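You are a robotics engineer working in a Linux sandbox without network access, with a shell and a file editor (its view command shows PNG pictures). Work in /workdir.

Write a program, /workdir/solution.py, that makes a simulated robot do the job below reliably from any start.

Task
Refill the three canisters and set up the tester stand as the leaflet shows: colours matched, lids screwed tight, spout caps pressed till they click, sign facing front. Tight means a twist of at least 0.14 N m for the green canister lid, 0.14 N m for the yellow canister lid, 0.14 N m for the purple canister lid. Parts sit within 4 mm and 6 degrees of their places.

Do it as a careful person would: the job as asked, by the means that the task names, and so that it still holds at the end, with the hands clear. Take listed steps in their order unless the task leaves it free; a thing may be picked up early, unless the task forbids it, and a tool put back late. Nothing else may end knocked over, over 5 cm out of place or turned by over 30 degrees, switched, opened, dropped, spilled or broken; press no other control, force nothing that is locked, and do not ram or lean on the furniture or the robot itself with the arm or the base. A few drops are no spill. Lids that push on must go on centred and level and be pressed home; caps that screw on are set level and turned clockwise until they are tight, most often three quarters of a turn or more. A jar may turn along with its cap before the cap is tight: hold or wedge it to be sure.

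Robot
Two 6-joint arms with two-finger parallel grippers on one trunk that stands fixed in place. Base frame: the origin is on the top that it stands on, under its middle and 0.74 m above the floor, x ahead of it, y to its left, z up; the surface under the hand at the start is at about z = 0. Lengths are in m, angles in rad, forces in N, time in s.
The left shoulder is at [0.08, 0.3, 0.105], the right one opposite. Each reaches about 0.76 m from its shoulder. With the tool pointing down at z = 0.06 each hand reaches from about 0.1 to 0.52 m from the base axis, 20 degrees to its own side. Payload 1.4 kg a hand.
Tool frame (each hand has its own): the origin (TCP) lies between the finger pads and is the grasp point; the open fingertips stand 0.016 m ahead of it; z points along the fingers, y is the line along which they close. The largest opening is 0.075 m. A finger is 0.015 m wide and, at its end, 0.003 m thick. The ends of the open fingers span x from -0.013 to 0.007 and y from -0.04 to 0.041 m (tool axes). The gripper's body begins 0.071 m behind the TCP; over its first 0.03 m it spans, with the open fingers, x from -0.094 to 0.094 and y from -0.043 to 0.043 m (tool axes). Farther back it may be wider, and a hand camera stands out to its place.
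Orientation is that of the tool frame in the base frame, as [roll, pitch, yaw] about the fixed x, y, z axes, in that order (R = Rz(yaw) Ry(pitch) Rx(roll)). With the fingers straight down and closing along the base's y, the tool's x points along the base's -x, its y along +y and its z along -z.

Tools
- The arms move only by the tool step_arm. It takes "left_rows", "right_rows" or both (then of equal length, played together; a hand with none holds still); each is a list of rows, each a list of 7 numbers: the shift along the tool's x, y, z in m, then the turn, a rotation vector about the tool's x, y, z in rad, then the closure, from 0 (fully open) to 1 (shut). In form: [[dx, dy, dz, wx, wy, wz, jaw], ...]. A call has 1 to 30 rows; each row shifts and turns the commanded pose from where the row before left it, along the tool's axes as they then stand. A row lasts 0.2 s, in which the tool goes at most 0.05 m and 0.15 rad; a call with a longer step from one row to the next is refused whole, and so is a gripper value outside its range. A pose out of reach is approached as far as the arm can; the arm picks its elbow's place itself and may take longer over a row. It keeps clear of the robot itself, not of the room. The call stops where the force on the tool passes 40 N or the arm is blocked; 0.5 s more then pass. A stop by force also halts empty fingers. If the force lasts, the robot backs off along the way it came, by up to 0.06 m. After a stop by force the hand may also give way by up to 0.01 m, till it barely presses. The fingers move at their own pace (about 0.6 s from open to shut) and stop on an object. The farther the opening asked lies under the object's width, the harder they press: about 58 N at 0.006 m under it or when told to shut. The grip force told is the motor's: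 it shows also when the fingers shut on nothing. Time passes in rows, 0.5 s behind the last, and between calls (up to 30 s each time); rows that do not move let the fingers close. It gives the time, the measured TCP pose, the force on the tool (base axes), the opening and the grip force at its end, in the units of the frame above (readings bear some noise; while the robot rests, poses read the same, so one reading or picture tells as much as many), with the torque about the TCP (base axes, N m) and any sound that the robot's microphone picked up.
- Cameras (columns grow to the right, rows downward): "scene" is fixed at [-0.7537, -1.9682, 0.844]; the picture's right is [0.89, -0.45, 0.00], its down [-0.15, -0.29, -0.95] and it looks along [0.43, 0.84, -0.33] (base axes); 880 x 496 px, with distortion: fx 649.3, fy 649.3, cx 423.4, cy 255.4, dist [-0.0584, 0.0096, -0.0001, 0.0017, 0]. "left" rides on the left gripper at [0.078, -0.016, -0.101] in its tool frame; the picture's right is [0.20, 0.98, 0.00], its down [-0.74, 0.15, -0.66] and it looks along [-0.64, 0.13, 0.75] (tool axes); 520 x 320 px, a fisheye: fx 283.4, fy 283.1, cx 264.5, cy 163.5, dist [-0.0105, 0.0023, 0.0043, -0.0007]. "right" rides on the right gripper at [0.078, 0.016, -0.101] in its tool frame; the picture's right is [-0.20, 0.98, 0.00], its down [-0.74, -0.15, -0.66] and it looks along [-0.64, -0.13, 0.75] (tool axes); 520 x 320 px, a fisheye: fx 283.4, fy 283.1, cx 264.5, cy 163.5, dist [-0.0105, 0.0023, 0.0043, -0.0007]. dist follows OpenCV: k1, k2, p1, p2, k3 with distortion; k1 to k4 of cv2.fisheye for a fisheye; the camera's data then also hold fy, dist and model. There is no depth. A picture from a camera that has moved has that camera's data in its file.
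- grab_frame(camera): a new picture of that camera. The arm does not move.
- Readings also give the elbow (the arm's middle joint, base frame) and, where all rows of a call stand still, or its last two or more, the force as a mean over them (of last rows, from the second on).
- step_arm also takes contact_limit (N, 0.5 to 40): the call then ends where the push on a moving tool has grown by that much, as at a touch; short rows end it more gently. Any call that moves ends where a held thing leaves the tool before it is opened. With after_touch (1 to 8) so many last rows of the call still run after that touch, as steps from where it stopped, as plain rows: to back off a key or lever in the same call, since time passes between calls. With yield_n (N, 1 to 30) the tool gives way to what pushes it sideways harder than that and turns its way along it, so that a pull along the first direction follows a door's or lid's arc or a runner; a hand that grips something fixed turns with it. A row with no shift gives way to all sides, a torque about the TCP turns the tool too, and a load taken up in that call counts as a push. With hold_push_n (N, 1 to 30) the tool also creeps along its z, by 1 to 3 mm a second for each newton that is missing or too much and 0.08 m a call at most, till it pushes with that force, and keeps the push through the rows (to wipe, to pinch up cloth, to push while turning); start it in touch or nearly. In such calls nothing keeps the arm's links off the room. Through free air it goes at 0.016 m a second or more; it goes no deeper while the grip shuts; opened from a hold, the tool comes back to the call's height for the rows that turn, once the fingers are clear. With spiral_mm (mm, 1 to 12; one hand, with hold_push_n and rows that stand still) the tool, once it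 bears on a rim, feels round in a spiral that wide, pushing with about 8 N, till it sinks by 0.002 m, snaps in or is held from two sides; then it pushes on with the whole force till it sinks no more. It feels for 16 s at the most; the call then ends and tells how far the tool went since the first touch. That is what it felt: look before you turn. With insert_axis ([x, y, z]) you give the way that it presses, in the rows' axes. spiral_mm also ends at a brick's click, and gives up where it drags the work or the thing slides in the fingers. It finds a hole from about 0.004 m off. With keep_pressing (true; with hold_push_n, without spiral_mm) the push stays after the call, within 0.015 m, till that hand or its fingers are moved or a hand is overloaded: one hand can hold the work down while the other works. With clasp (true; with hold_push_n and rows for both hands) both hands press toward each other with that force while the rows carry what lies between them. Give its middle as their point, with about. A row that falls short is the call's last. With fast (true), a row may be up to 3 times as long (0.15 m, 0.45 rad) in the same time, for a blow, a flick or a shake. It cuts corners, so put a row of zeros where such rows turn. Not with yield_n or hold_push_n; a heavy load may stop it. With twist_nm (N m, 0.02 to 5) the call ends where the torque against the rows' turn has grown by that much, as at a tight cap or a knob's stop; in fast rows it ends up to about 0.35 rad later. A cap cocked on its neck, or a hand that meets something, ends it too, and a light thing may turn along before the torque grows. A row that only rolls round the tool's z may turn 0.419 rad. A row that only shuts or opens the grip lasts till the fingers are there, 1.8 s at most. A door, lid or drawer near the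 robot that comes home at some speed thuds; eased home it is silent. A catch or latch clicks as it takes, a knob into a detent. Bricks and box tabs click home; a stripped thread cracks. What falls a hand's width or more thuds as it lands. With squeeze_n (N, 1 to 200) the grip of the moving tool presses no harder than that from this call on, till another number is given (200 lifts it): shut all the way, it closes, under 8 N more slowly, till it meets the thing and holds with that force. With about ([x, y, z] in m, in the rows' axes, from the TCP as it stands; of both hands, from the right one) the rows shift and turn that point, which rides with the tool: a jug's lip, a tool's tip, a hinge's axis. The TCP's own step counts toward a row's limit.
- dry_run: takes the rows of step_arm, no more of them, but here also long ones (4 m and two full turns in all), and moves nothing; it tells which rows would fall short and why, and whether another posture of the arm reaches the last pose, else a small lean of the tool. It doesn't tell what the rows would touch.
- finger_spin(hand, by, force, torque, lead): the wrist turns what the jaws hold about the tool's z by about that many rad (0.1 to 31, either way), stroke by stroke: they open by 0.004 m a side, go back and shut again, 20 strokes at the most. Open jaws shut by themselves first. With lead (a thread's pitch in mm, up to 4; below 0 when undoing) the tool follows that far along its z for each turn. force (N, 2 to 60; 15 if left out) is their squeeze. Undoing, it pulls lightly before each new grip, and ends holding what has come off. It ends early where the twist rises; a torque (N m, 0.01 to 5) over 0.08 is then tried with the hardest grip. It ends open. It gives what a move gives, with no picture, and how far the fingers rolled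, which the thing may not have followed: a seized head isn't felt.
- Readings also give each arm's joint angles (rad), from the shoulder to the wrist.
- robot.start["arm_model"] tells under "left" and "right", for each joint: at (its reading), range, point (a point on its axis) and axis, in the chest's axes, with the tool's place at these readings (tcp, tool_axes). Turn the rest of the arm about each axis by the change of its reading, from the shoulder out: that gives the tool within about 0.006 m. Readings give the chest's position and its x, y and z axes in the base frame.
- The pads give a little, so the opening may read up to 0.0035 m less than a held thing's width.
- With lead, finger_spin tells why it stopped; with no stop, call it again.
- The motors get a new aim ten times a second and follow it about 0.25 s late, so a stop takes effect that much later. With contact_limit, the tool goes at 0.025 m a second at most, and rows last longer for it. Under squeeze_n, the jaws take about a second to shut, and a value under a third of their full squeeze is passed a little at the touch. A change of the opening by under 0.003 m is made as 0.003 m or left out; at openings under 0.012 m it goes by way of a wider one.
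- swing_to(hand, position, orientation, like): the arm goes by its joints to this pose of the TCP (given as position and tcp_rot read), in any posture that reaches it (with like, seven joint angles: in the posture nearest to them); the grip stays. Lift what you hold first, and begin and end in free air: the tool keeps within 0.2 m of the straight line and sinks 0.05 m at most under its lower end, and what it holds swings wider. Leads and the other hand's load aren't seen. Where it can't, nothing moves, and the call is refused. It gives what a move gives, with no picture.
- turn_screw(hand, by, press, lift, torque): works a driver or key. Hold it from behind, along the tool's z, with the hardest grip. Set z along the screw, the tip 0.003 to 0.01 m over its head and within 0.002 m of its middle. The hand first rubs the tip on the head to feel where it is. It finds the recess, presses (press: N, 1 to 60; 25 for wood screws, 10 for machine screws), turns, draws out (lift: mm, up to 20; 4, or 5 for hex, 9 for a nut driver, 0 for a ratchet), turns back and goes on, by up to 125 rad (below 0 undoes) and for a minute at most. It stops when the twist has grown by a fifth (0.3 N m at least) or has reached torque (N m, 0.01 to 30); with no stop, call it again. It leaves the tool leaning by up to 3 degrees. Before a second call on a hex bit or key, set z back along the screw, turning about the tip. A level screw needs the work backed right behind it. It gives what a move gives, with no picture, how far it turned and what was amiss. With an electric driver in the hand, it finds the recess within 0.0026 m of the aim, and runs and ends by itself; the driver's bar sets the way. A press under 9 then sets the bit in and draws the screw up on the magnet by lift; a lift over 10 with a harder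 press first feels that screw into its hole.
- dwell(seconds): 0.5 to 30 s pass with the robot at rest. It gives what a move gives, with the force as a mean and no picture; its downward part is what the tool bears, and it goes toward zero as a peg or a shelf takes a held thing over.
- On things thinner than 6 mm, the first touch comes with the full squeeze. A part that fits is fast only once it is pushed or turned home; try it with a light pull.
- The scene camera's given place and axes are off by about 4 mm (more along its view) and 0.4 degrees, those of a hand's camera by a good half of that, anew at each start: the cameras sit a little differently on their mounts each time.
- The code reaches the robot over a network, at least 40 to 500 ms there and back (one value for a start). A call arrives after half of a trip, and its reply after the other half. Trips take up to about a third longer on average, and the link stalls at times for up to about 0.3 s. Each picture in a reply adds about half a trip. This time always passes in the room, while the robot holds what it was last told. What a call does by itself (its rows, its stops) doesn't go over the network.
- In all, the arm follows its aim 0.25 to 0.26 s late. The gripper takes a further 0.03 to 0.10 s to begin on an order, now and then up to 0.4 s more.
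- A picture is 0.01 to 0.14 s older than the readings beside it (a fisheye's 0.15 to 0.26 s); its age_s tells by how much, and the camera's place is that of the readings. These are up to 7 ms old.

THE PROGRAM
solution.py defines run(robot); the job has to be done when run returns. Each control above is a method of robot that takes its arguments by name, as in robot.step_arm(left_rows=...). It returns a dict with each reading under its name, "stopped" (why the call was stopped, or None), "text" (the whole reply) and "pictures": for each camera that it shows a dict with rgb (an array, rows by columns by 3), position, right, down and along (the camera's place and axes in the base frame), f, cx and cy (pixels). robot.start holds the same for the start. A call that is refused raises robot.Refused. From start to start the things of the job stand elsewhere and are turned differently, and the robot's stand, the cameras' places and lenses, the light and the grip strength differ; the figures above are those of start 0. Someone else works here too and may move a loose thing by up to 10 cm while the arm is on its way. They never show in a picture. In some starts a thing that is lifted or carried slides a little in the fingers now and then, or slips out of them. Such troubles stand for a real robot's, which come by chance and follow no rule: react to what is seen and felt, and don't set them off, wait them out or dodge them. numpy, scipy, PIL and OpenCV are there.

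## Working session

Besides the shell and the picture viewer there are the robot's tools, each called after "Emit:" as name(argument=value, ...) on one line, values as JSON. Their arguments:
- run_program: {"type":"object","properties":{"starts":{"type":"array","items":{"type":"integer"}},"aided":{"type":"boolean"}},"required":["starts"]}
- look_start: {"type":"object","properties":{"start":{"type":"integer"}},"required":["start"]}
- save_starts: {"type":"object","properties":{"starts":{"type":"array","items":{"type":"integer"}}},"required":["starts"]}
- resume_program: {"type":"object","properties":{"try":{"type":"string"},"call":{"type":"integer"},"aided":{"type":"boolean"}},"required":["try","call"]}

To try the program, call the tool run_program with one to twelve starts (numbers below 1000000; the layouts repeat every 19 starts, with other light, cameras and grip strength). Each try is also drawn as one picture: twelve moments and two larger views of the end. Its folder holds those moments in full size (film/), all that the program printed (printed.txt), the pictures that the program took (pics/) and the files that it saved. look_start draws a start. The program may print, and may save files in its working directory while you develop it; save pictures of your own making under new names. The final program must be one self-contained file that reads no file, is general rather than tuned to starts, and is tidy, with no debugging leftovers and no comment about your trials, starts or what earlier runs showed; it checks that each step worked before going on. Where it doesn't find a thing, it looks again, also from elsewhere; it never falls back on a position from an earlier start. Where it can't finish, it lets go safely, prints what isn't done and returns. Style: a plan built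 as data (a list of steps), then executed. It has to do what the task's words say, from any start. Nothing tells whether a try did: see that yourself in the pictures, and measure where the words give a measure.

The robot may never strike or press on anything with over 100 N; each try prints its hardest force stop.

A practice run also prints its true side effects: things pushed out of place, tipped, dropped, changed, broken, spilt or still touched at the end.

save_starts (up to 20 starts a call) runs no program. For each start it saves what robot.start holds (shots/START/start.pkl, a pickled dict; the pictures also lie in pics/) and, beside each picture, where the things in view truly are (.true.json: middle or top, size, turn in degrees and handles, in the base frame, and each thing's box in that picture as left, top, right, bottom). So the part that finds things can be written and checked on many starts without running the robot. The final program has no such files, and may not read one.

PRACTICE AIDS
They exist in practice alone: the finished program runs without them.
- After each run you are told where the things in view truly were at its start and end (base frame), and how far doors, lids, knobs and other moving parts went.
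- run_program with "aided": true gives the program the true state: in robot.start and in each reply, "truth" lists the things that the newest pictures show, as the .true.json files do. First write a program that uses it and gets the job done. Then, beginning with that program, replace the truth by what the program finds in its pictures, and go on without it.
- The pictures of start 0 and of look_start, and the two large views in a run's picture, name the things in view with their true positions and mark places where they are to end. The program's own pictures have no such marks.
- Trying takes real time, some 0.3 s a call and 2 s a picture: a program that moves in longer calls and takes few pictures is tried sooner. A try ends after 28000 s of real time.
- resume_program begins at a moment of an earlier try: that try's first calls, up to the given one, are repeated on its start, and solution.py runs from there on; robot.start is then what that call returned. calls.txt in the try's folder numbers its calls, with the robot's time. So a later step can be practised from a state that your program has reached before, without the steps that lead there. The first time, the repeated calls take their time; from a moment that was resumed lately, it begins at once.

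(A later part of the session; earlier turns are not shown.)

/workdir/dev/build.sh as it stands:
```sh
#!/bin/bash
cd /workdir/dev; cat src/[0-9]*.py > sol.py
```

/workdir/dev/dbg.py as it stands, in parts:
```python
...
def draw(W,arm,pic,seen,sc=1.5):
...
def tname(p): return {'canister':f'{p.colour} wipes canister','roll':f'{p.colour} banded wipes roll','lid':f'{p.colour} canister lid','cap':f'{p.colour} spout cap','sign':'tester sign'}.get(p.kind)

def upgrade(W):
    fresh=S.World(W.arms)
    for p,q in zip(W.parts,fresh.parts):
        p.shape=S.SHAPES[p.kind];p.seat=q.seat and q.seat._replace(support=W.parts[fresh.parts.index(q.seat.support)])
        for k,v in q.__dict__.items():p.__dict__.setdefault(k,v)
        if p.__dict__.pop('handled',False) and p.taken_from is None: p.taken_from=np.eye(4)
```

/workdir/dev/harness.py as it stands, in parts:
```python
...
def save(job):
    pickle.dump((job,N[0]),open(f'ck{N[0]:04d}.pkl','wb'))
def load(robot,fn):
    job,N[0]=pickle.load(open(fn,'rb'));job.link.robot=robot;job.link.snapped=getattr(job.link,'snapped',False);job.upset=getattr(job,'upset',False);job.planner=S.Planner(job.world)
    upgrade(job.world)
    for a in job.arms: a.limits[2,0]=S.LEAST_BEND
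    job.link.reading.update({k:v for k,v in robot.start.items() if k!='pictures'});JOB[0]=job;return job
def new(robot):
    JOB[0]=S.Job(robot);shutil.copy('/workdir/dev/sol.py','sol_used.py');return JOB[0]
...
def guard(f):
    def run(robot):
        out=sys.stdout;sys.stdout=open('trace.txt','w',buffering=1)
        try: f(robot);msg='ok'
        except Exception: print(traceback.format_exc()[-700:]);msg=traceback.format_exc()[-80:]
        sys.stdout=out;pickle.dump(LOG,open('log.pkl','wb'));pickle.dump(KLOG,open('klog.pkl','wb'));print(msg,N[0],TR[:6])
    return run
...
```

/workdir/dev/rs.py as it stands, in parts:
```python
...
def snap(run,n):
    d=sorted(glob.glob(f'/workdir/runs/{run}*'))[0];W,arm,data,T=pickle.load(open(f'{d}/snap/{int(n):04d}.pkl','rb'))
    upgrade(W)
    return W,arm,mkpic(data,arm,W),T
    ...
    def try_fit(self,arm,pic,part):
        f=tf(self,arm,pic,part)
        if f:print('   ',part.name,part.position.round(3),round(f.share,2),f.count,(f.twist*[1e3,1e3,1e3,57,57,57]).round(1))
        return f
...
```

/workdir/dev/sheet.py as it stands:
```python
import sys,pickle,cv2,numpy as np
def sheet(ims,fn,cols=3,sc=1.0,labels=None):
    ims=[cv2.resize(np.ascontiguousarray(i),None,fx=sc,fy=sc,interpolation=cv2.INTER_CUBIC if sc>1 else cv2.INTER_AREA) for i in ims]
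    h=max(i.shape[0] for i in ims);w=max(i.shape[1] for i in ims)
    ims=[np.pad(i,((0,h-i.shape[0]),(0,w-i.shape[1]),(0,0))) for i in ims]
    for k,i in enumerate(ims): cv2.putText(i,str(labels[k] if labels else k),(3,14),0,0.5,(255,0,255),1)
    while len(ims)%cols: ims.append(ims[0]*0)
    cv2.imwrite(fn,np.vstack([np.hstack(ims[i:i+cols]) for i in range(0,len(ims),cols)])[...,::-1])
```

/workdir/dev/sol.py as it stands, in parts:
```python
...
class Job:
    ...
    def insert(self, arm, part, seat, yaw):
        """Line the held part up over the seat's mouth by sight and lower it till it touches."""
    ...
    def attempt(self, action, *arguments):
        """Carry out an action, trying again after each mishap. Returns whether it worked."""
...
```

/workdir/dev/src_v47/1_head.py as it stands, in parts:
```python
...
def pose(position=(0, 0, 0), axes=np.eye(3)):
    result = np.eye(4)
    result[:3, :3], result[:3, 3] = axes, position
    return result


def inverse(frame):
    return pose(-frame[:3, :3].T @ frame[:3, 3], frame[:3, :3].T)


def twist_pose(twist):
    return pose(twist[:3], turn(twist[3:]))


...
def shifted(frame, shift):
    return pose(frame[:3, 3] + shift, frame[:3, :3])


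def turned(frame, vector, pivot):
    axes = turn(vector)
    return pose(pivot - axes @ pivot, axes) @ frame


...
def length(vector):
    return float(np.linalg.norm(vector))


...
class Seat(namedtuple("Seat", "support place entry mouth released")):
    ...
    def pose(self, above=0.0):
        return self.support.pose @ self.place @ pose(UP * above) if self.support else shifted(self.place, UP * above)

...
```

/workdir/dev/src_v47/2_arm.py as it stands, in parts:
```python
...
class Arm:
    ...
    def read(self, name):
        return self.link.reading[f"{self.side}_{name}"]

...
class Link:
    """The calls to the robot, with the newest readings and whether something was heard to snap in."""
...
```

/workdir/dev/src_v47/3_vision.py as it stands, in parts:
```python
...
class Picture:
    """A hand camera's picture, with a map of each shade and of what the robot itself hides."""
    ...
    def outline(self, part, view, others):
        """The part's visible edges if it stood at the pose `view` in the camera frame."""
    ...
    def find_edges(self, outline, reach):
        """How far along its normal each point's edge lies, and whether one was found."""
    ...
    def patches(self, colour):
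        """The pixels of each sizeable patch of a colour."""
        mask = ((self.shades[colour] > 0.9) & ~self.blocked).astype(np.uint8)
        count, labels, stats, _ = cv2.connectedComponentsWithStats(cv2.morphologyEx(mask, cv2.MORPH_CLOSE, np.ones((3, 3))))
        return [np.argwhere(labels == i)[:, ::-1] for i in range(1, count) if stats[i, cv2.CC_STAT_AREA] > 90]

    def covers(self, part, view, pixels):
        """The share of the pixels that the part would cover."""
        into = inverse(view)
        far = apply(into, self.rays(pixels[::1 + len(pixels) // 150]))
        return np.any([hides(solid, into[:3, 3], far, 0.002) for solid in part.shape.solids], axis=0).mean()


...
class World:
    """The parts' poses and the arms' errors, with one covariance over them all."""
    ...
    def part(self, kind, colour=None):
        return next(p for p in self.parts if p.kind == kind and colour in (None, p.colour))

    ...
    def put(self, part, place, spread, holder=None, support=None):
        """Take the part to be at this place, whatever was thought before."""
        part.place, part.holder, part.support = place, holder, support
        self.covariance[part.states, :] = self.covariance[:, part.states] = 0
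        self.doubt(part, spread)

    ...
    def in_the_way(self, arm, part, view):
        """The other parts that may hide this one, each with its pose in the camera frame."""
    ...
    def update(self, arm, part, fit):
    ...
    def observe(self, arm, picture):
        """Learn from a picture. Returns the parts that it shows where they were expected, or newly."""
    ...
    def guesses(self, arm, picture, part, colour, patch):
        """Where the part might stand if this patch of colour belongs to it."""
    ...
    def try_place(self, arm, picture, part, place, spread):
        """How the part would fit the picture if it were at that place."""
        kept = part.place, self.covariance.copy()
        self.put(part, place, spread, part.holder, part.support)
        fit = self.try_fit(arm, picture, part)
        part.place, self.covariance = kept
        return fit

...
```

```bash
cd /workdir && sed -n 1250,1590p solution.py; cat dev/rs.py dev/resurvey.py
```

```text
    def go(self, arm, joints):
        """Bring an arm to a posture, with the other one parked if it is anywhere near."""
        other = next(each for each in self.arms if each is not arm)
        if abs(other.tool[1, 3] - arm.true_tool(joints)[1, 3]) < 0.4:
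            self.park(other)
        arm.travel(self.planner.route(arm, joints))

    def gets_to(self, arm, joints):
        """Go to a posture if there is a route to it. Returns whether there was."""
        try:
            self.go(arm, joints)
        except NoRoute:
            return False
        return True

    def view_from(self, arm, joints):
        """Look from a posture. Returns whether there was room for that."""
        roomy = self.planner.clearances(arm, [joints], arm.gap, ignore=self.arms).min() > 0.015
        if not (roomy and self.gets_to(arm, joints)):
            return False
        self.look(arm)
        return True

    def survey(self):
        for arm in self.arms:
            arm.travel(joint_path([arm.joints, arm.joints - [0, 0.25, 0, 0, 0, 0]])[1:])
        for arm in self.arms:
            views = SURVEY
            for _ in range(2):
                views = [view for view in views if not self.view_from(arm, view)]
            self.park(arm)
        for part in self.world.parts:
            self.find(part)

    def find(self, part):
        """Unless it is known where the part is, look from view after view, first towards where it was lost."""
        def remoteness(view):
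            sight = apply(inverse(view[0].true_tool(view[1]) @ view[0].mount), part.lost_at * [1, 1, 0])
            return length(sight / length(sight) - CLEAR_SIGHT) + length(sight)

        views = list(itertools.product(self.arms, SEARCH))
        while part.place is None:
            if not views:
                raise Trouble(f"the {part.name} is nowhere to be seen")
            views.sort(key=remoteness)
            self.view_from(*views.pop(0))

    def approach(self, part, reach):
        """Bring the open fingers round the part, looking on the way down."""
        arm, planned = reach.arm, part.position
        relative = inverse(part.frame) @ reach.tool
        arm.jaw = 1 - reach.gap / OPEN_GAP
        self.go(arm, reach.posture)
        for above in (reach.hover, 0):
            if part not in self.look(arm) and above:
                self.world.forget(part)
            if part.place is None or length(part.position - planned) > 0.02:
                raise Trouble(f"the {part.name} is not where it was")
            tool = part.frame @ relative
            if above:
                arm.move([shifted(tool, UP * above * 0.6), shifted(tool, UP * 0.003)])
            arm.steer(tool, 0.0025)
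            if (arm.tool - tool)[2, 3] > 0.01:
                raise Trouble(f"the fingers do not get down beside the {part.name}")

    def grip(self, arm, part, squeeze):
        arm.set_gap(0, squeeze_n=squeeze)
        if not arm.grips(part):
            raise Trouble(f"the fingers missed the {part.name}")

    def take(self, part, reach):
        arm, grip = reach.arm, GRIPS[part.kind]
        self.planner.tried.append(reach.tool)
        self.approach(part, reach)
        self.grip(arm, part, grip.squeeze)
        part.taken_from, held = part.frame, inverse(arm.tool) @ part.pose
        middle = apply(held, UP * grip.height)
        square = np.cross(held[:3, 2], held[:3, 2] * [1, 0, 1])
        self.world.put(part, shifted(turned(held, square, middle), -middle * [0, 1, 0]), IN_HAND, holder=arm)
        arm.load, self.link.snapped = part, False
        arm.rise(reach.hover)
        self.check_load(arm)

    def check_load(self, arm):
        """See that the part is still in the fingers, and where."""
        if not arm.grips(arm.load):
            raise Trouble(f"the {arm.load.name} has slipped")
        picture = self.photograph(arm)
        if arm.load not in self.world.observe(arm, picture):
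            self.world.refit_load(arm, picture)

    def insert(self, arm, part, seat, yaw):
        """Line the held part up over the seat's mouth by sight and lower it till it touches."""
        def tool(height):
            return seat.pose(height) @ yaw @ inverse(part.place)

        for _ in range(TRIES):
            for above in (0.007, 0.004):
                self.check_load(arm)
                arm.steer(tool(seat.mouth + above), 0.001, above - 0.0015)
            arm.move([tool(seat.released - 0.003)], contact_limit=10)
            self.look(arm)
            if not seat.has_taken(part):
                arm.press([tool(seat.released)], FIRM)
                self.world.doubt(part, IN_HAND)
                self.look(arm)
            if seat.has_taken(part):
                return
            arm.press([tool(seat.entry)], 0)
            self.world.doubt(part, IN_HAND)
        raise Trouble(f"the {part.name} does not go into its place")

    def square_up(self, arm, sign, seat):
        """Press the sign askew on the rail's top, which tells how it sits in the fingers."""
        def tool(above):
            return seat.pose(seat.mouth + above) @ pose(axes=turn(UP * SKEW)) @ inverse(sign.place)

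        arm.press([tool(0.02)], 0)
        self.check_load(arm)
        arm.steer(tool(0.012), 0.0015)
        arm.move([tool(-0.005)])
        for force in (FIRM, LIGHT):
            arm.press([tool(0)], force)
        rest = inverse(seat.pose()) @ sign.pose
        rest = turned(rest, turn_vector(rest[:3, :3]) * [-1, 0, 0], apply(rest, UP * GRIPS["sign"].height))
        rest[2, 3] = seat.mouth
        sign.place = inverse(arm.tool) @ seat.pose() @ rest
        arm.press([tool(0.01)], 0)

    def slot_in(self, arm, sign, seat):
        """Drag one corner of the sign till it drops into the slot, run it to the slot's end and lower the other."""
        end = np.sign(arm.tool[1, 0])
        corner = np.array([0, end * SIGN_END, 0])

        def tool(across, along, height, tip, roll):
            tipped = turned(np.eye(4), [-end * tip, -roll, 0], corner)
            return seat.pose() @ pose([across, end * along, height]) @ tipped @ inverse(sign.place)

        def follow(way, force):
            arm.press([tool(*row) for leg in zip(way, way[1:]) for row in np.linspace(*leg, 7)], force)

        def is_in(point):
            x, _, z = apply(inverse(seat.pose()) @ sign.pose, point)
            return abs(x) < 0.0045 and z < 0.007

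        for _ in range(TRIES):
            self.square_up(arm, sign, seat)
            arm.press([shifted(tool(*OVER_RAIL), UP * 0.012)], 0)
            for above in (0.005, 0):
                self.look(arm)
                arm.steer(shifted(tool(*OVER_RAIL), UP * above), 0.0012)
            arm.move([shifted(tool(*DRAG[0]), -UP * 0.003)])
            follow(DRAG, LIGHT)
            if is_in(corner):
                follow(RUN_HOME, LIGHT)
                follow(LOWER, FIRM)
                arm.press([tool(0, 0, 0, 0, 0)], LIGHT)
                self.look(arm)
                if is_in(corner) and is_in(-corner) and seat.height(sign) < 0.005:
                    return
            arm.press([shifted(arm.tool, UP * 0.02)], 0)
        raise Trouble("the sign does not go into its slot")

    def let_go(self, arm, part, seat):
        """Open the fingers, rise, and see that the part has stayed."""
        if part.kind == "sign" and seat.support:
            self.world.put(part, seat.pose(), IN_SLOT, support=seat.support)
        else:
            self.world.put(part, seat.pose() if seat.released else part.pose, SET_DOWN, support=seat.support)
        arm.load = None
        arm.set_gap(GRIPS[part.kind].leaving)
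        arm.rise(hover_over(part))
        if part not in self.look(arm) and not part.hidden:
            self.world.forget(part)
        elif not seat.has_taken(part):
            part.support = None

    def put_down(self, part, seats):
        """Leave the held part at the first of these seats that its arm reaches, or else on the bench."""
        arm = part.holder
        for seat in seats + self.planner.free_spots(part) + [bench_seat(part.taken_from)]:
            reach = self.planner.to_leave(arm, part, part.place, seat, strict=False)
            if reach.tool is not None and self.gets_to(arm, reach.posture):
                if part.kind == "sign" and seat.support:
                    self.slot_in(arm, part, seat)
                else:
                    self.insert(arm, part, seat, inverse(seat.release()) @ reach.tool @ part.place)
                return self.let_go(arm, part, seat)
        raise Trouble(f"there is nowhere to put the {part.name}")

    def place(self, part):
        """Bring a part to its seat, by way of the bench if one grip will not do."""
        self.find(self.world.stand)
        for _ in range(2 * TRIES):
            self.find(part)
            if part.support:
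                return
            seat = part.seat
            if not part.holder:
                reach, seat = self.planner.first_leg(part)
                self.take(part, reach)
            self.put_down(part, [seat])
        raise Trouble(f"the {part.name} does not get to its place")

    def screw(self, lid):
        """Turn the lid stroke by stroke. Pressing on it keeps the canister from turning along."""
        self.place(lid)
        arm, tools, entry = self.planner.stroke(lid)
        relative = [pose(-lid.position) @ tool for tool in tools]

        def around(indices):
            return [pose(lid.position) @ relative[i] for i in indices]

        self.approach(lid, Reach(0, arm, tools[entry], hover_over(lid), OPEN_GAP))
        at, last = entry, len(tools) - 1
        for force in STROKE_PRESSES:
            arm.press(around(range(at, -1, -1)), 0)
            self.look(arm)
            arm.steer(*around([0]), 0.002)
            self.grip(arm, lid, HARDEST_GRIP)
            arm.press(around([0]), force)
            twists = []
            for at in range(2 - last % 2, last + 1, 2):
                arm.press(around([at - 1, at]), force)
                twists.append(arm.read("wrist_torque")[2])
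            arm.press(around([last]), 0)
            arm.set_gap(OPEN_GAP)
            self.world.doubt(lid, SET_DOWN)
            self.look(arm)
            if np.mean(twists[-4:]) > TIGHT_TWIST:
                arm.press(around(range(last, entry - 1, -1)), 0)
                arm.rise(hover_over(lid))
                if lid not in self.look(arm) or lid.seat.height(lid) > -SCREWED_DOWN:
                    raise Trouble(f"the {lid.name} is hard to turn but not down")
                return
        raise Trouble(f"the {lid.name} does not get tight")

    def press(self, cap):
        """Unless the cap has snapped in already, press on it with the shut fingertips till it does."""
        self.place(cap)
        lid = cap.support
        if self.link.snapped:
            return
        cap.place = cap.seat.release()
        reach = self.planner.to_touch(cap, lambda lean: presses_on(cap, lean), 0.02, 0)
        arm, relative = reach.arm, pose(-lid.position) @ reach.tool
        arm.jaw = 1.0
        self.go(arm, reach.posture)
        for above in (0.008, 0.005):
            self.look(arm)
            arm.steer(pose(lid.position + UP * above) @ relative, 0.0015)
        tool = pose(lid.position) @ relative
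        for force in CAP_PRESSES:
            if not self.link.snapped:
                arm.press([tool], force)
        arm.press([tool, shifted(tool, UP * reach.hover)], 0)
        if not self.link.snapped:
            if not self.world.is_capped(arm, self.photograph(arm), lid):
                self.world.forget(cap)
            raise Trouble(f"the {cap.name} does not click")

    def straighten(self, sign):
        """The slot leaves the sign some play: pinch it upright if it has tipped."""
        seat, grip = sign.seat, GRIPS["sign"]
        for _ in range(TRIES):
            self.place(sign)
            if lean_of(inverse(seat.pose()) @ sign.pose) < UPRIGHT:
                return
            reach = self.planner.to_touch(sign, lambda lean: grips_on(sign, seat.pose(), lean), hover_over(sign), grip.leaving)
            self.approach(sign, reach)
            self.grip(reach.arm, sign, grip.squeeze)
            self.let_go(reach.arm, sign, seat)
        raise Trouble("the sign does not stay upright")

    def recover(self):
        """After a mishap, give up what is no longer held and raise the hands."""
        self.link.call("dwell", seconds=0.5)
        for arm in self.arms:
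            if arm.load and not arm.grips(arm.load):
                self.world.forget(arm.load)
                arm.load = None
            if not arm.load and arm.jaw == 1:
                arm.set_gap(OPEN_GAP)
            if arm.tool[2, 3] < 0.17 or arm.joints[2] < LEAST_BEND:
                arm.play([arm.told])
                arm.rise(0.06)
        self.upset = False

    def free_hands(self):
        """Set down whatever is still held."""
        for arm in self.arms:
            if arm.load:
                self.put_down(arm.load, [])

    def stand_back(self):
        for arm in self.arms:
            self.park(arm)

    def attempt(self, action, *arguments):
        """Carry out an action, trying again after each mishap. Returns whether it worked."""
        for _ in range(ATTEMPTS):
            try:
                if self.upset:
                    self.recover()
                action(self, *arguments)
                return True
            except Trouble as trouble:
                self.upset = True
                print(f"Mishap: {trouble}")
        return False

    def execute(self, plan):
        """Work through the steps. Once one fails, the later ones of its colour are left out."""
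        given_up = set()
        for action, kind, colour in plan:
            part = self.world.part(kind, colour)
            if colour in given_up or not self.attempt(action, part):
                print(f"Not done: {action.__name__} the {part.name}")
                given_up.add(colour)
                self.attempt(Job.free_hands)
        self.attempt(Job.stand_back)


# ---------------------------------------------------------------- the job, in the leaflet's order

PLAN = ([(Job.place, kind, colour) for kind in ("canister", "roll") for colour in COLOURS]
        + [(action, "lid", colour) for colour in COLOURS for action in (Job.place, Job.screw)]
        + [(action, "cap", colour) for colour in COLOURS for action in (Job.place, Job.press)]
        + [(action, "sign", "red") for action in (Job.place, Job.straighten)])


def run(robot):
    job = Job(robot)
    job.attempt(Job.survey)
    job.execute(PLAN)
"""replay snapshots: rs.py RUN n n n"""
from dbg import *
import sys,glob
def mkpic(data,arm,W): return S.Picture(data,arm,W.arms)
def snap(run,n):
    d=sorted(glob.glob(f'/workdir/runs/{run}*'))[0];W,arm,data,T=pickle.load(open(f'{d}/snap/{int(n):04d}.pkl','rb'))
    upgrade(W)
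    return W,arm,mkpic(data,arm,W),T
def verbose():
    tf=S.World.try_fit
    def try_fit(self,arm,pic,part):
        f=tf(self,arm,pic,part)
        if f:print('   ',part.name,part.position.round(3),round(f.share,2),f.count,(f.twist*[1e3,1e3,1e3,57,57,57]).round(1))
        return f
    S.World.try_fit=try_fit
if __name__=='__main__':
    ims=[];verbose()
    for n in sys.argv[2:]:
        W,arm,pic,T=snap(sys.argv[1],n);print(n);seen=W.observe(arm,pic);print([p.name for p in seen]);ims.append(draw(W,arm,pic,seen,1.5 if len(sys.argv)>3 else 3))
    sheet(ims,'../pics/a.png',min(2,len(ims)),1,sys.argv[2:])
"""replay the surveys of traced runs with the present sol.py"""
from dbg import *
import sys,glob,re
S.Link.__getstate__=lambda s:s.__dict__
tg=S.World.try_guess;LOG=[]
def try_guess(self,arm,pic,part,guess,spread,patch):
    r=tg(self,arm,pic,part,guess,spread,patch)
    if r: LOG.append((part,r))
    return r
S.World.try_guess=try_guess
stats={}
for d in sorted(sum((glob.glob(f'/workdir/runs/{r}*') for r in sys.argv[1:]),[])):
    end=int(re.search(r"== place \['green canister'\] after call (\d+)",open(d+'/trace.txt').read()).group(1))
    fs=[f for f in sorted(glob.glob(d+'/snap/*.pkl')) if int(f[-8:-4])<=end][:17]
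    snaps=[pickle.load(open(f,'rb')) for f in fs];T={}
    for s in snaps: T.update(s[3])
    W=snaps[0][0];upgrade(W);ev=[]
    def off(p):
        t=T.get(tname(p)) if p.kind!='stand' else None
        return t and p.place is not None and S.length(p.position[:2]-t['centre'][:2])>.04
    for f,(W2,a2,data,_) in zip(fs,snaps):
        arm=next(a for a in W.arms if a.side==a2.side);arm.link.reading=a2.link.reading;LOG.clear()
        seen=W.observe(arm,S.Picture(data,arm,W.arms))
        for p,r in LOG:
            if p in seen: stats.setdefault((p.kind,bool(off(p))),[]).append(r[-1].count)
        ev+=[f'#{f[-6:-4]} {p.name}' for p in seen if off(p)]
    print(d[-12:],'phantom',ev,'END unknown',[p.name for p in W.parts if p.place is None],'wrong',[p.name for p in W.parts if off(p)],flush=True)
for k,v in sorted(stats.items()): print(k,len(v),np.percentile(v,[0,5,25,50,100]))
```

```bash
cd /workdir && (cd dev && ./build.sh; cmp sol.py final_v47.py && echo sol-same) && cat > solution.py <<'E'
import sys;sys.path.insert(0,'/workdir/dev')
from harness import *
def f(robot):
    job=new(robot);job.attempt(S.Job.survey);save(job)
run=guard(f)
E
cat dev/dbg.py | head -80; cat runs/058_start126/printed.txt
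```

```text
sol-same
import pickle,cv2,numpy as np,time
import sol as S
from sheet import sheet
np.set_printoptions(precision=4,suppress=True,linewidth=170)
class FakeRobot:
    class Refused(Exception):pass
    def __init__(s,start):s.start=start
def draw(W,arm,pic,seen,sc=1.5):
    im=pic.data['rgb'].copy();e=cv2.morphologyEx(pic.blocked.astype(np.uint8),cv2.MORPH_GRADIENT,np.ones((2,2)))>0;im[e]=(255,255,0)
    im=cv2.resize(im,None,fx=sc,fy=sc,interpolation=cv2.INTER_CUBIC)
    for p in W.parts:
        if p.place is None or p.holder not in(None,arm):continue
        v=S.inverse(arm.camera)@p.pose;o=pic.outline(p,v,W.in_the_way(arm,p,v))
        if not len(o.pixels):continue
        d,ok=pic.find_edges(o,2)
        for u,k,e in zip(o.pixels,ok,d):cv2.circle(im,tuple(np.round((u+.5)*sc-.5).astype(int).tolist()),1,((0,255,255) if p in seen else (0,0,255)) if k and abs(e)<.8 else (255,0,0),-1)
    return im
def tname(p): return {'canister':f'{p.colour} wipes canister','roll':f'{p.colour} banded wipes roll','lid':f'{p.colour} canister lid','cap':f'{p.colour} spout cap','sign':'tester sign'}.get(p.kind)

def upgrade(W):
    fresh=S.World(W.arms)
    for p,q in zip(W.parts,fresh.parts):
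        p.shape=S.SHAPES[p.kind];p.seat=q.seat and q.seat._replace(support=W.parts[fresh.parts.index(q.seat.support)])
        for k,v in q.__dict__.items():p.__dict__.setdefault(k,v)
        if p.__dict__.pop('handled',False) and p.taken_from is None: p.taken_from=np.eye(4)
Mishap: the green canister is not where it was
```

Emit:
run_program(starts=[126], aided=true)

```text
start 126: the program ran to its end; ended at 189 s after 83 calls; force stops 0; side effects: none; picture: runs/059_start126/film.png
truly, at the start (base frame, m): green wipes canister middle [0.514, 0.208, 0.05], turned -106.0 degrees; green banded wipes roll middle [0.426, -0.232, 0.051], turned -23.0 degrees; yellow wipes canister middle [0.482, 0.325, 0.05], turned -16.0 degrees; yellow banded wipes roll middle [0.504, -0.48, 0.051], turned -25.0 degrees; purple wipes canister middle [0.423, 0.177, 0.05], turned 20.0 degrees; purple banded wipes roll middle [0.09, -0.101, 0.051], turned 166.0 degrees; tester sign middle [0.19, -0.12, 0.028], turned -119.0 degrees; green canister lid middle [0.181, 0.33, 0.012], turned -179.0 degrees; green spout cap middle [0.318, -0.249, 0.007], turned -148.0 degrees; yellow canister lid middle [0.182, 0.134, 0.012], turned -55.0 degrees; yellow spout cap middle [0.183, -0.221, 0.007], turned 90.0 degrees; purple canister lid middle [0.321, 0.151, 0.012], turned -129.0 degrees; purple spout cap middle [0.128, -0.498, 0.007], turned -91.0 degrees; tester stand leaflet middle [0.571, -0.131, 0.133], turned -90.0 degrees; slotted block middle [0.19, -0.12, 0.008], turned -119.0 degrees; black end cap middle [0.315, -0.625, 0.009], turned -98.0 degrees
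truly, at the end (base frame, m): green wipes canister middle [0.514, 0.208, 0.05], turned -106.0 degrees; green banded wipes roll middle [0.426, -0.232, 0.051], turned -23.0 degrees; yellow wipes canister middle [0.482, 0.325, 0.05], turned -16.0 degrees; yellow banded wipes roll middle [0.504, -0.48, 0.051], turned -25.0 degrees; purple wipes canister middle [0.423, 0.177, 0.05], turned 20.0 degrees; purple banded wipes roll middle [0.09, -0.101, 0.051], turned 166.0 degrees; tester sign middle [0.19, -0.12, 0.028], turned -119.0 degrees; green canister lid middle [0.181, 0.33, 0.012], turned -179.0 degrees; green spout cap middle [0.318, -0.249, 0.007], turned -148.0 degrees; yellow canister lid middle [0.182, 0.134, 0.012], turned -55.0 degrees; yellow spout cap middle [0.183, -0.221, 0.007], turned 90.0 degrees; purple canister lid middle [0.321, 0.151, 0.012], turned -129.0 degrees; purple spout cap middle [0.128, -0.498, 0.007], turned -91.0 degrees; black end cap middle [0.315, -0.625, 0.009], turned -98.0 degrees; tester stand leaflet middle [0.571, -0.131, 0.133], turned -90.0 degrees
ok 83 []
```

```bash
cd /workdir && cp dev/final_v47.py solution.py && grep look runs/059_start126/trace.txt | cut -c1-170
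```

```text
#5 look l d6.1/1.61 [ sta ycan plid pcan]
#7 look l d8.0/1.15 [ sta plid ycan pcan ylid]
#9 look l d4.2/0.83 [ycan glid]
#11 look l d6.5/0.74 [ sta plid ycan pcan gcap grol ycap]
#13 look l d3.4/0.66 [ sta plid ycan pcan]
#15 look l d2.8/0.49 [ sta glid plid pcan]
#18 look r d15.8/4.09 [ sta ylid plid grol gcap]
#20 look r d7.7/1.43 [ sta ylid grol gcap ycap prol rsig]
#22 look r d1.6/0.61 [ sta grol prol gcap ycap rsig yrol pcap]
#24 look r d0.5/0.16 []
#26 look r d7.5/0.90 [yrol pcap]
#28 look r d6.6/0.88 [ sta ylid plid pcan grol yrol gcap rsig]
#30 look r d0.4/0.56 [ sta grol yrol gcap]
#32 look r d0.3/0.13 [grol yrol]
#34 look r d1.5/1.08 [grol yrol gcap pcap]
#36 look r d0.9/0.39 [ sta ylid plid grol gcap ycap rsig]
#39 look r d1.1/0.43 [ sta ylid plid pcan grol yrol gcap]
#41 look r d0.9/0.72 [ sta glid ylid plid pcan grol gcap rsig]
#43 look r d4.0/1.15 [ sta grol yrol gcap pcap]
#45 look r d0.4/0.73 [ sta grol gcap]
#47 look r d3.4/0.32 [ sta pcan grol gcap ycap]
#50 look l d0.3/0.26 [ sta glid ylid plid prol gcap ycap]
#53 look r d1.9/0.49 [ sta ylid grol yrol prol gcap ycap rsig]
#56 look r d1.2/0.55 [ sta grol rsig]
#58 look r d1.0/0.26 [ sta ylid plid pcan grol gcap ycap rsig]
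#62 look r d2.4/0.57 [ sta grol yrol prol gcap ycap rsig]
#64 look r d1.7/0.63 [ sta ylid grol prol gcap rsig]
#66 look r d1.6/0.55 [grol yrol pcap]
#69 look l d0.3/0.46 [ sta plid pcan grol prol gcap]
#71 look l d0.9/0.25 [ sta ylid plid ycan pcan prol rsig]
#73 look r d1.6/0.33 [ sta grol yrol pcap]
#75 look l d1.3/0.27 [ sta plid pcan grol prol gcap ycap]
#77 look l d0.5/0.23 [ sta plid ycan pcan grol gcap rsig]
#79 look l d0.7/0.32 [ sta ylid plid ycan pcan rsig]
#81 look l d1.1/0.50 [glid ycan pcan]
#83 look l d0.5/0.17 [ sta glid plid ycan pcan gcan]
```

```bash
cd /workdir/dev && cat > gcan.py <<'E'
from rs import *
tg=S.World.try_guess
def try_guess(self,arm,pic,part,guess,spread,patch):
    r=tg(self,arm,pic,part,guess,spread,patch)
    if part.name=='green canister':
        f=self.try_place(arm,pic,part,guess,spread)
        print('   guess',guess[:3,3].round(3),len(patch),f and (round(f.share,2),f.count,(f.twist[:3]*1e3).round(0)),bool(r))
    return r
S.World.try_guess=try_guess
ims=[];ns=sys.argv[2:]
for n in ns:
    W,arm,pic,T=snap(sys.argv[1],n);print(n,[ (len(p),p.mean(0).round()) for p in pic.patches('green')]);seen=W.observe(arm,pic)
    im=draw(W,arm,pic,seen,1.2);ims.append(im)
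sheet(ims,'../pics/a.png',3,1,ns)
E
python gcan.py 059 5 7 9 11 13 71 77 79 81
```

```text
5 [(685, array([273., 104.]))]
   guess [0.354 0.015 0.   ] 685 (np.float64(0.28), 41, array([-27.,   9.,  19.])) False
7 [(551, array([380.,  44.])), (339, array([239.,  86.]))]
   guess [0.504 0.194 0.   ] 339 (np.float64(0.69), 122, array([ 6.,  4., -0.])) False
9 [(2149, array([456.,  29.]))]
   guess [0.18  0.325 0.   ] 2149 (np.float64(0.13), 20, array([ 2., -7.,  1.])) False
11 [(1350, array([186.,  87.])), (186, array([ 62., 125.])), (281, array([361., 149.])), (303, array([101., 164.]))]
   guess [ 0.29  -0.208  0.   ] 186 (np.float64(0.07), 8, array([79., 30., -0.])) False
   guess [0.491 0.218 0.   ] 281 (np.float64(0.5), 17, array([ 15., -17.,  -0.])) False
   guess [ 0.4   -0.217  0.   ] 303 (np.float64(0.3), 20, array([ 25., -31.,  -0.])) False
13 [(1006, array([44., 15.])), (102, array([164., 119.]))]
   guess [0.478 0.191 0.   ] 102 None False
71 [(636, array([295.,  82.])), (256, array([189., 171.]))]
   guess [0.499 0.2   0.   ] 256 (np.float64(0.19), 5, array([2., 4., 0.])) False
77 [(1548, array([138.,  66.])), (184, array([19., 92.])), (333, array([ 53., 137.])), (801, array([302., 155.]))]
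   guess [0.505 0.207 0.   ] 801 (np.float64(0.62), 104, array([-3., -4., -0.])) False
79 [(556, array([378.,  37.])), (344, array([236.,  81.]))]
   guess [0.497 0.198 0.   ] 344 (np.float64(0.67), 118, array([5., 4., 0.])) False
81 [(1748, array([474.,  78.])), (165, array([250.,  75.]))]
   guess [0.531 0.215 0.   ] 165 (np.float64(0.61), 92, array([-30., -13.,   0.])) False
```

View /workdir/pics/a.png

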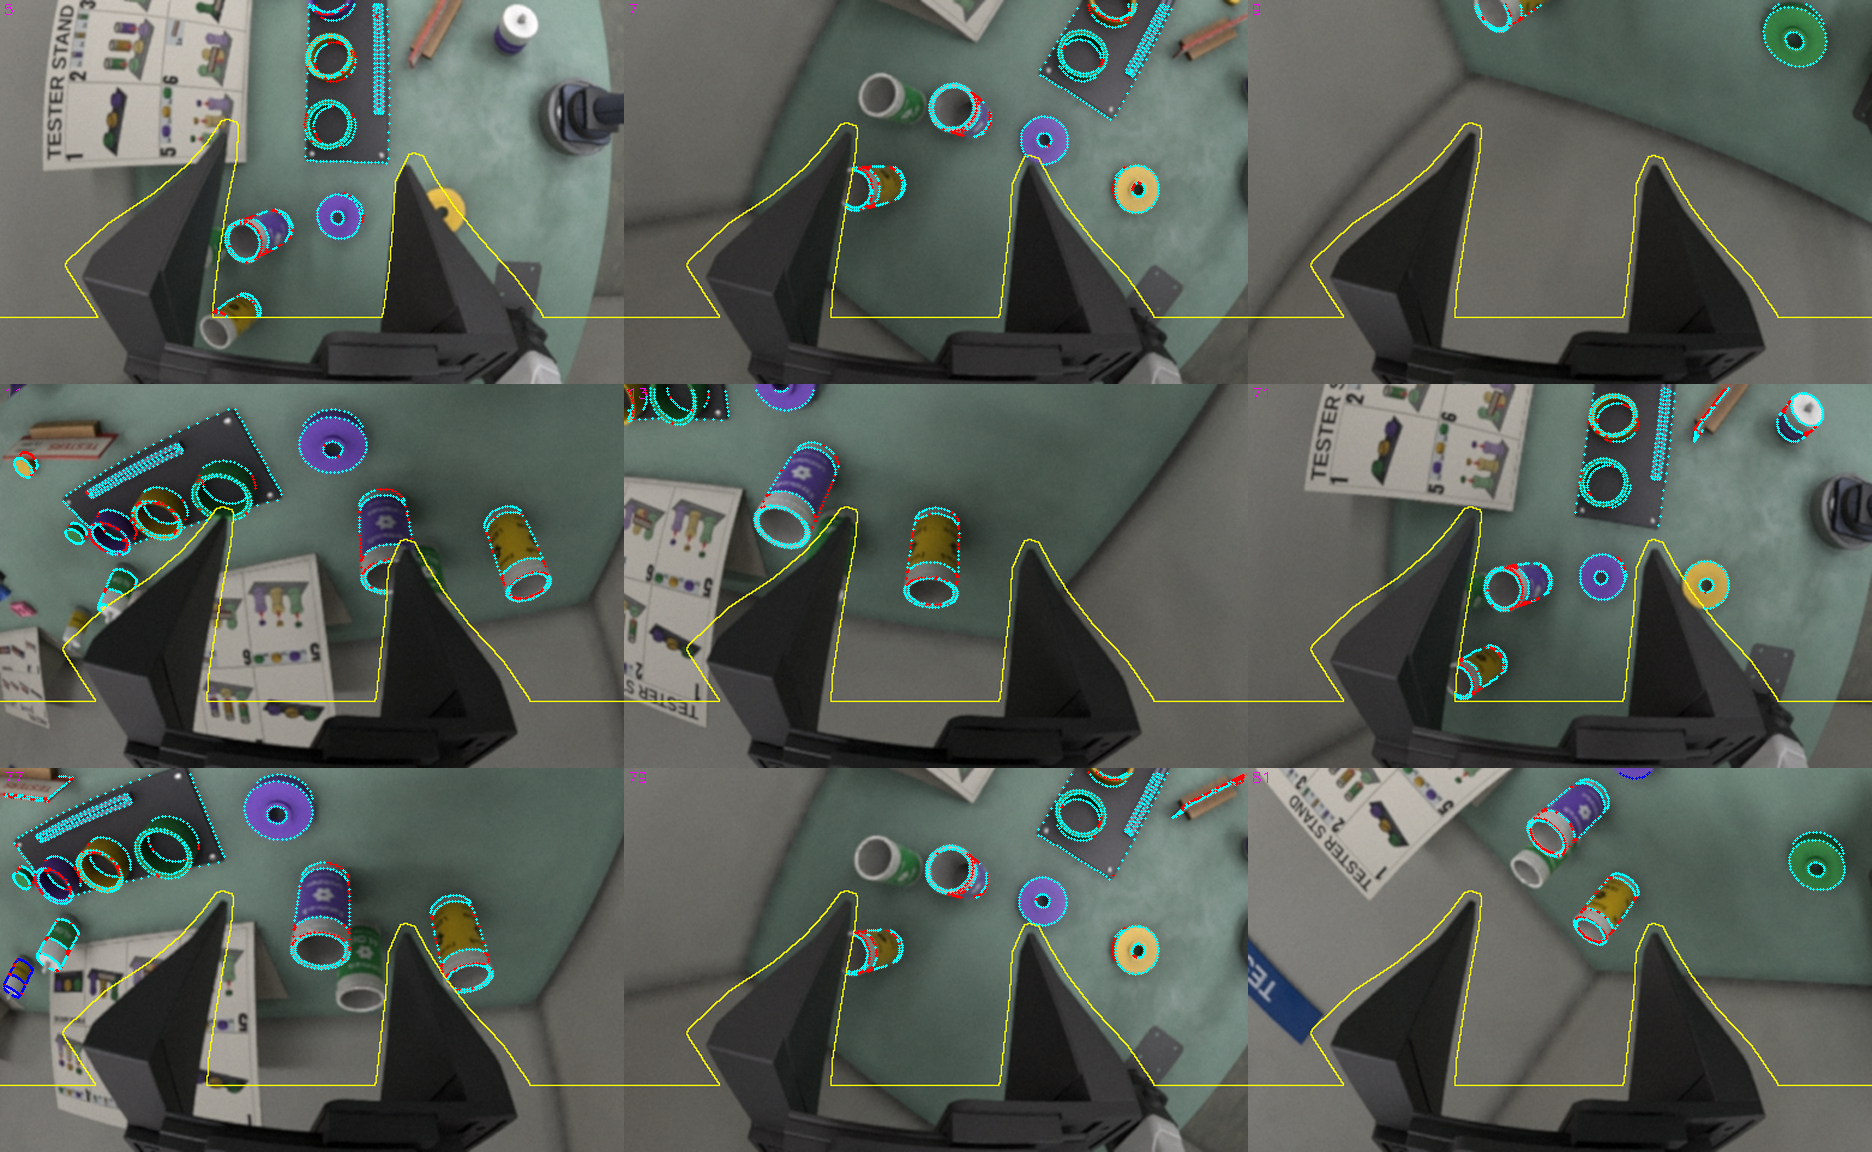

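```bash
cd /workdir/dev && cat > gcan2.py <<'E'
from rs import *
ims=[];ns=sys.argv[2:]
for n in ns:
    W,arm,pic,T=snap(sys.argv[1],n);seen=W.observe(arm,pic)
    p=W.part('canister','green');c=np.array(T[tname(p)]['centre'])*[1,1,0] if tname(p) in T else np.array([.514,.208,0])
    W.put(p,S.pose(c),S.ON_BENCH);f=W.try_fit(arm,pic,p);W.update(arm,p,f);print(n,f.share,f.count)
    v=S.inverse(arm.camera)@p.pose;o=pic.outline(p,v,W.in_the_way(arm,p,v));d,ok=pic.find_edges(o,2)
    m=o.pixels.mean(0).astype(int);x0,y0=m-45;Z=6
    a=cv2.resize(np.clip(pic.data['rgb'][y0:y0+90,x0:x0+90]*1.6,0,255).astype(np.uint8),None,fx=Z,fy=Z,interpolation=cv2.INTER_CUBIC)
    g=cv2.resize(np.clip(pic.shades['green'][y0:y0+90,x0:x0+90]*128,0,255).astype(np.uint8),None,fx=Z,fy=Z,interpolation=cv2.INTER_CUBIC);g=np.dstack([g]*3)
    b=a.copy()
    for u,k,e in zip(o.pixels,ok,d):
        cv2.circle(b,tuple(np.round((u-[x0,y0]+.5)*Z).astype(int).tolist()),3,(0,255,255) if k and abs(e)<.8 else (255,128,0) if k else (255,0,0),-1)
    ims+=[a,b,g]
sheet(ims,'../pics/a.png',3,1,[n for n in ns for _ in range(3)])
E
python gcan2.py 059 7 77
```

```text
7 0.6875 121
77 0.6227544910179641 104
```

View /workdir/pics/a.png

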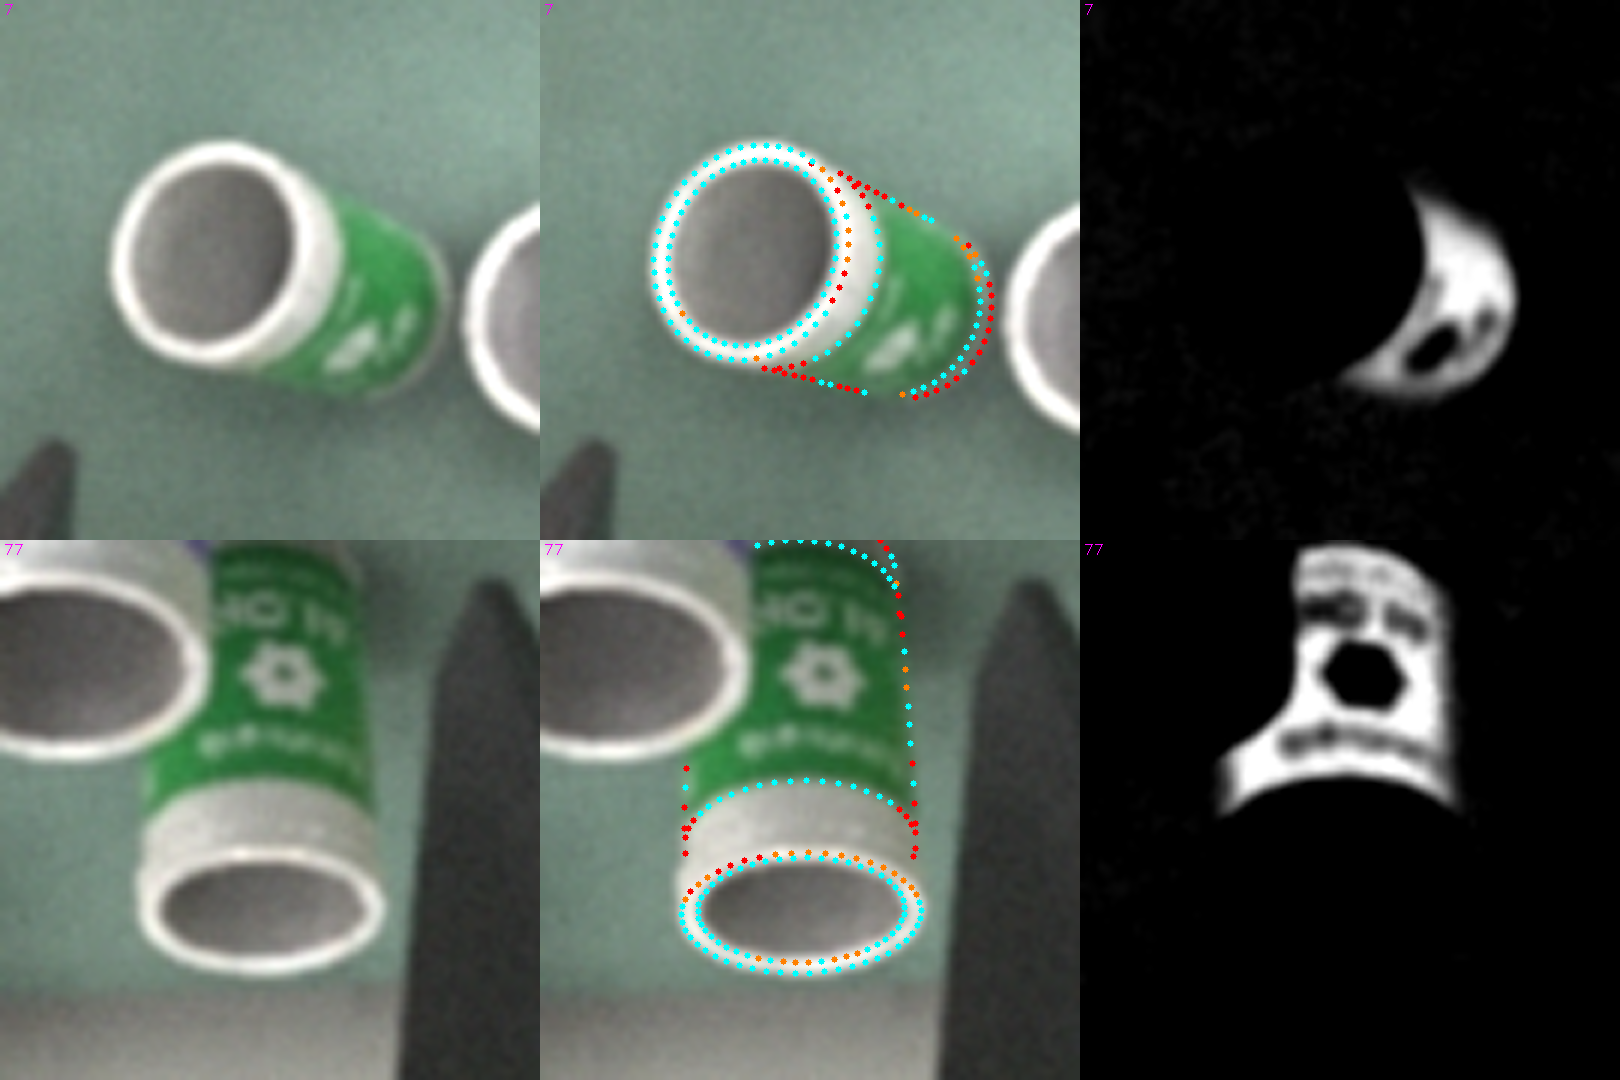

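```bash
cd /workdir/dev && ls -d ../runs/*/snap | wc -l; for r in $(ls -d ../runs/*/snap | cut -d/ -f3 | cut -d_ -f1 | sort -u); do echo -n "$r:$(ls -d ../runs/${r}_*/snap | wc -l) "; done; echo; nproc
cat > guessstat.py <<'E'
"""all guesses in the survey pictures: share, count, cover, right or wrong"""
from dbg import *
import sys,glob,re
from multiprocessing import Pool
S.Link.__getstate__=lambda s:s.__dict__
cv2.setNumThreads(1)
def one(d):
    out=[]
    tr=open(d+'/trace.txt').read()
    if '== survey' not in tr: return out
    m=re.search(r"== place \['green canister'\] after call (\d+)",tr);end=int(m.group(1)) if m else 999
    fs=[f for f in sorted(glob.glob(d+'/snap/*.pkl')) if int(f[-8:-4])<=end]
    try: snaps=[pickle.load(open(f,'rb')) for f in fs]
    except Exception as e: return out
    T={}
    for s in snaps: T.update(s[3])
    if not T: return out
    for f,(W,arm,data,_) in zip(fs,snaps):
        try:
            upgrade(W);pic=S.Picture(data,arm,W.arms);seen=W.observe(arm,pic)
        except Exception as e: return out
        into=S.inverse(arm.camera)
        for colour in S.COLOURS:
            for patch in pic.patches(colour):
                for part in W.parts:
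                    if part.colour!=colour or tname(part) not in T: continue
                    kept=part.place;part.place=None;cov=W.covariance.copy()
                    # the part that the patch really is must not hide the guess
                    hid=[(p,p.place) for p in W.parts if p.colour==colour and p.place is not None and pic.covers(p,into@p.pose,patch)>.5]
                    for p,_ in hid: p.place=None
                    for g in W.guesses(arm,pic,part,colour,patch):
                        fit=W.try_place(arm,pic,part,g,S.ON_BENCH)
                        if fit and fit.share>.5:
                            sh,sw=fit.twist.reshape(2,3)@g[:3,:3].T
                            g=S.shifted(S.turned(g,sw*S.UP,g[:3,3]),sh*[1,1,0]);fit=W.try_place(arm,pic,part,g,S.ON_BENCH)
                            if fit:
                                P=g@S.twist_pose(fit.twist)
                                out.append((d[-12:],f[-8:-4],part.kind,colour,fit.share,fit.count,pic.covers(part,into@P,patch),S.length(P[:2,3]-T[tname(part)]['centre'][:2])))
                    for p,pl in hid: p.place=pl
                    part.place=kept;W.covariance=cov
    return out
if __name__=='__main__':
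    ds=sorted(sum((glob.glob(f'/workdir/runs/{r}_*') for r in sys.argv[1:]),[]));ds=[d for d in ds if glob.glob(d+'/snap')]
    with Pool(4) as P: R=sum(P.map(one,ds,1),[])
    pickle.dump(R,open('guess.pkl','wb'));print(len(R),len({r[0] for r in R}))
E
OMP_NUM_THREADS=1 OPENBLAS_NUM_THREADS=1 timeout 560 python guessstat.py 055 059
```

```text
122
009:1 010:1 011:1 012:1 013:1 014:1 015:1 016:4 017:4 018:1 019:1 021:1 022:1 023:1 024:1 025:8 026:6 027:1 028:1 029:1 030:1 031:1 032:1 033:1 034:1 035:1 036:1 038:8 039:1 040:1 041:2 042:3 043:8 044:8 045:1 046:1 047:1 048:1 049:1 050:1 051:1 052:1 053:12 054:12 055:12 057:1 059:1 
2
1616 13
```

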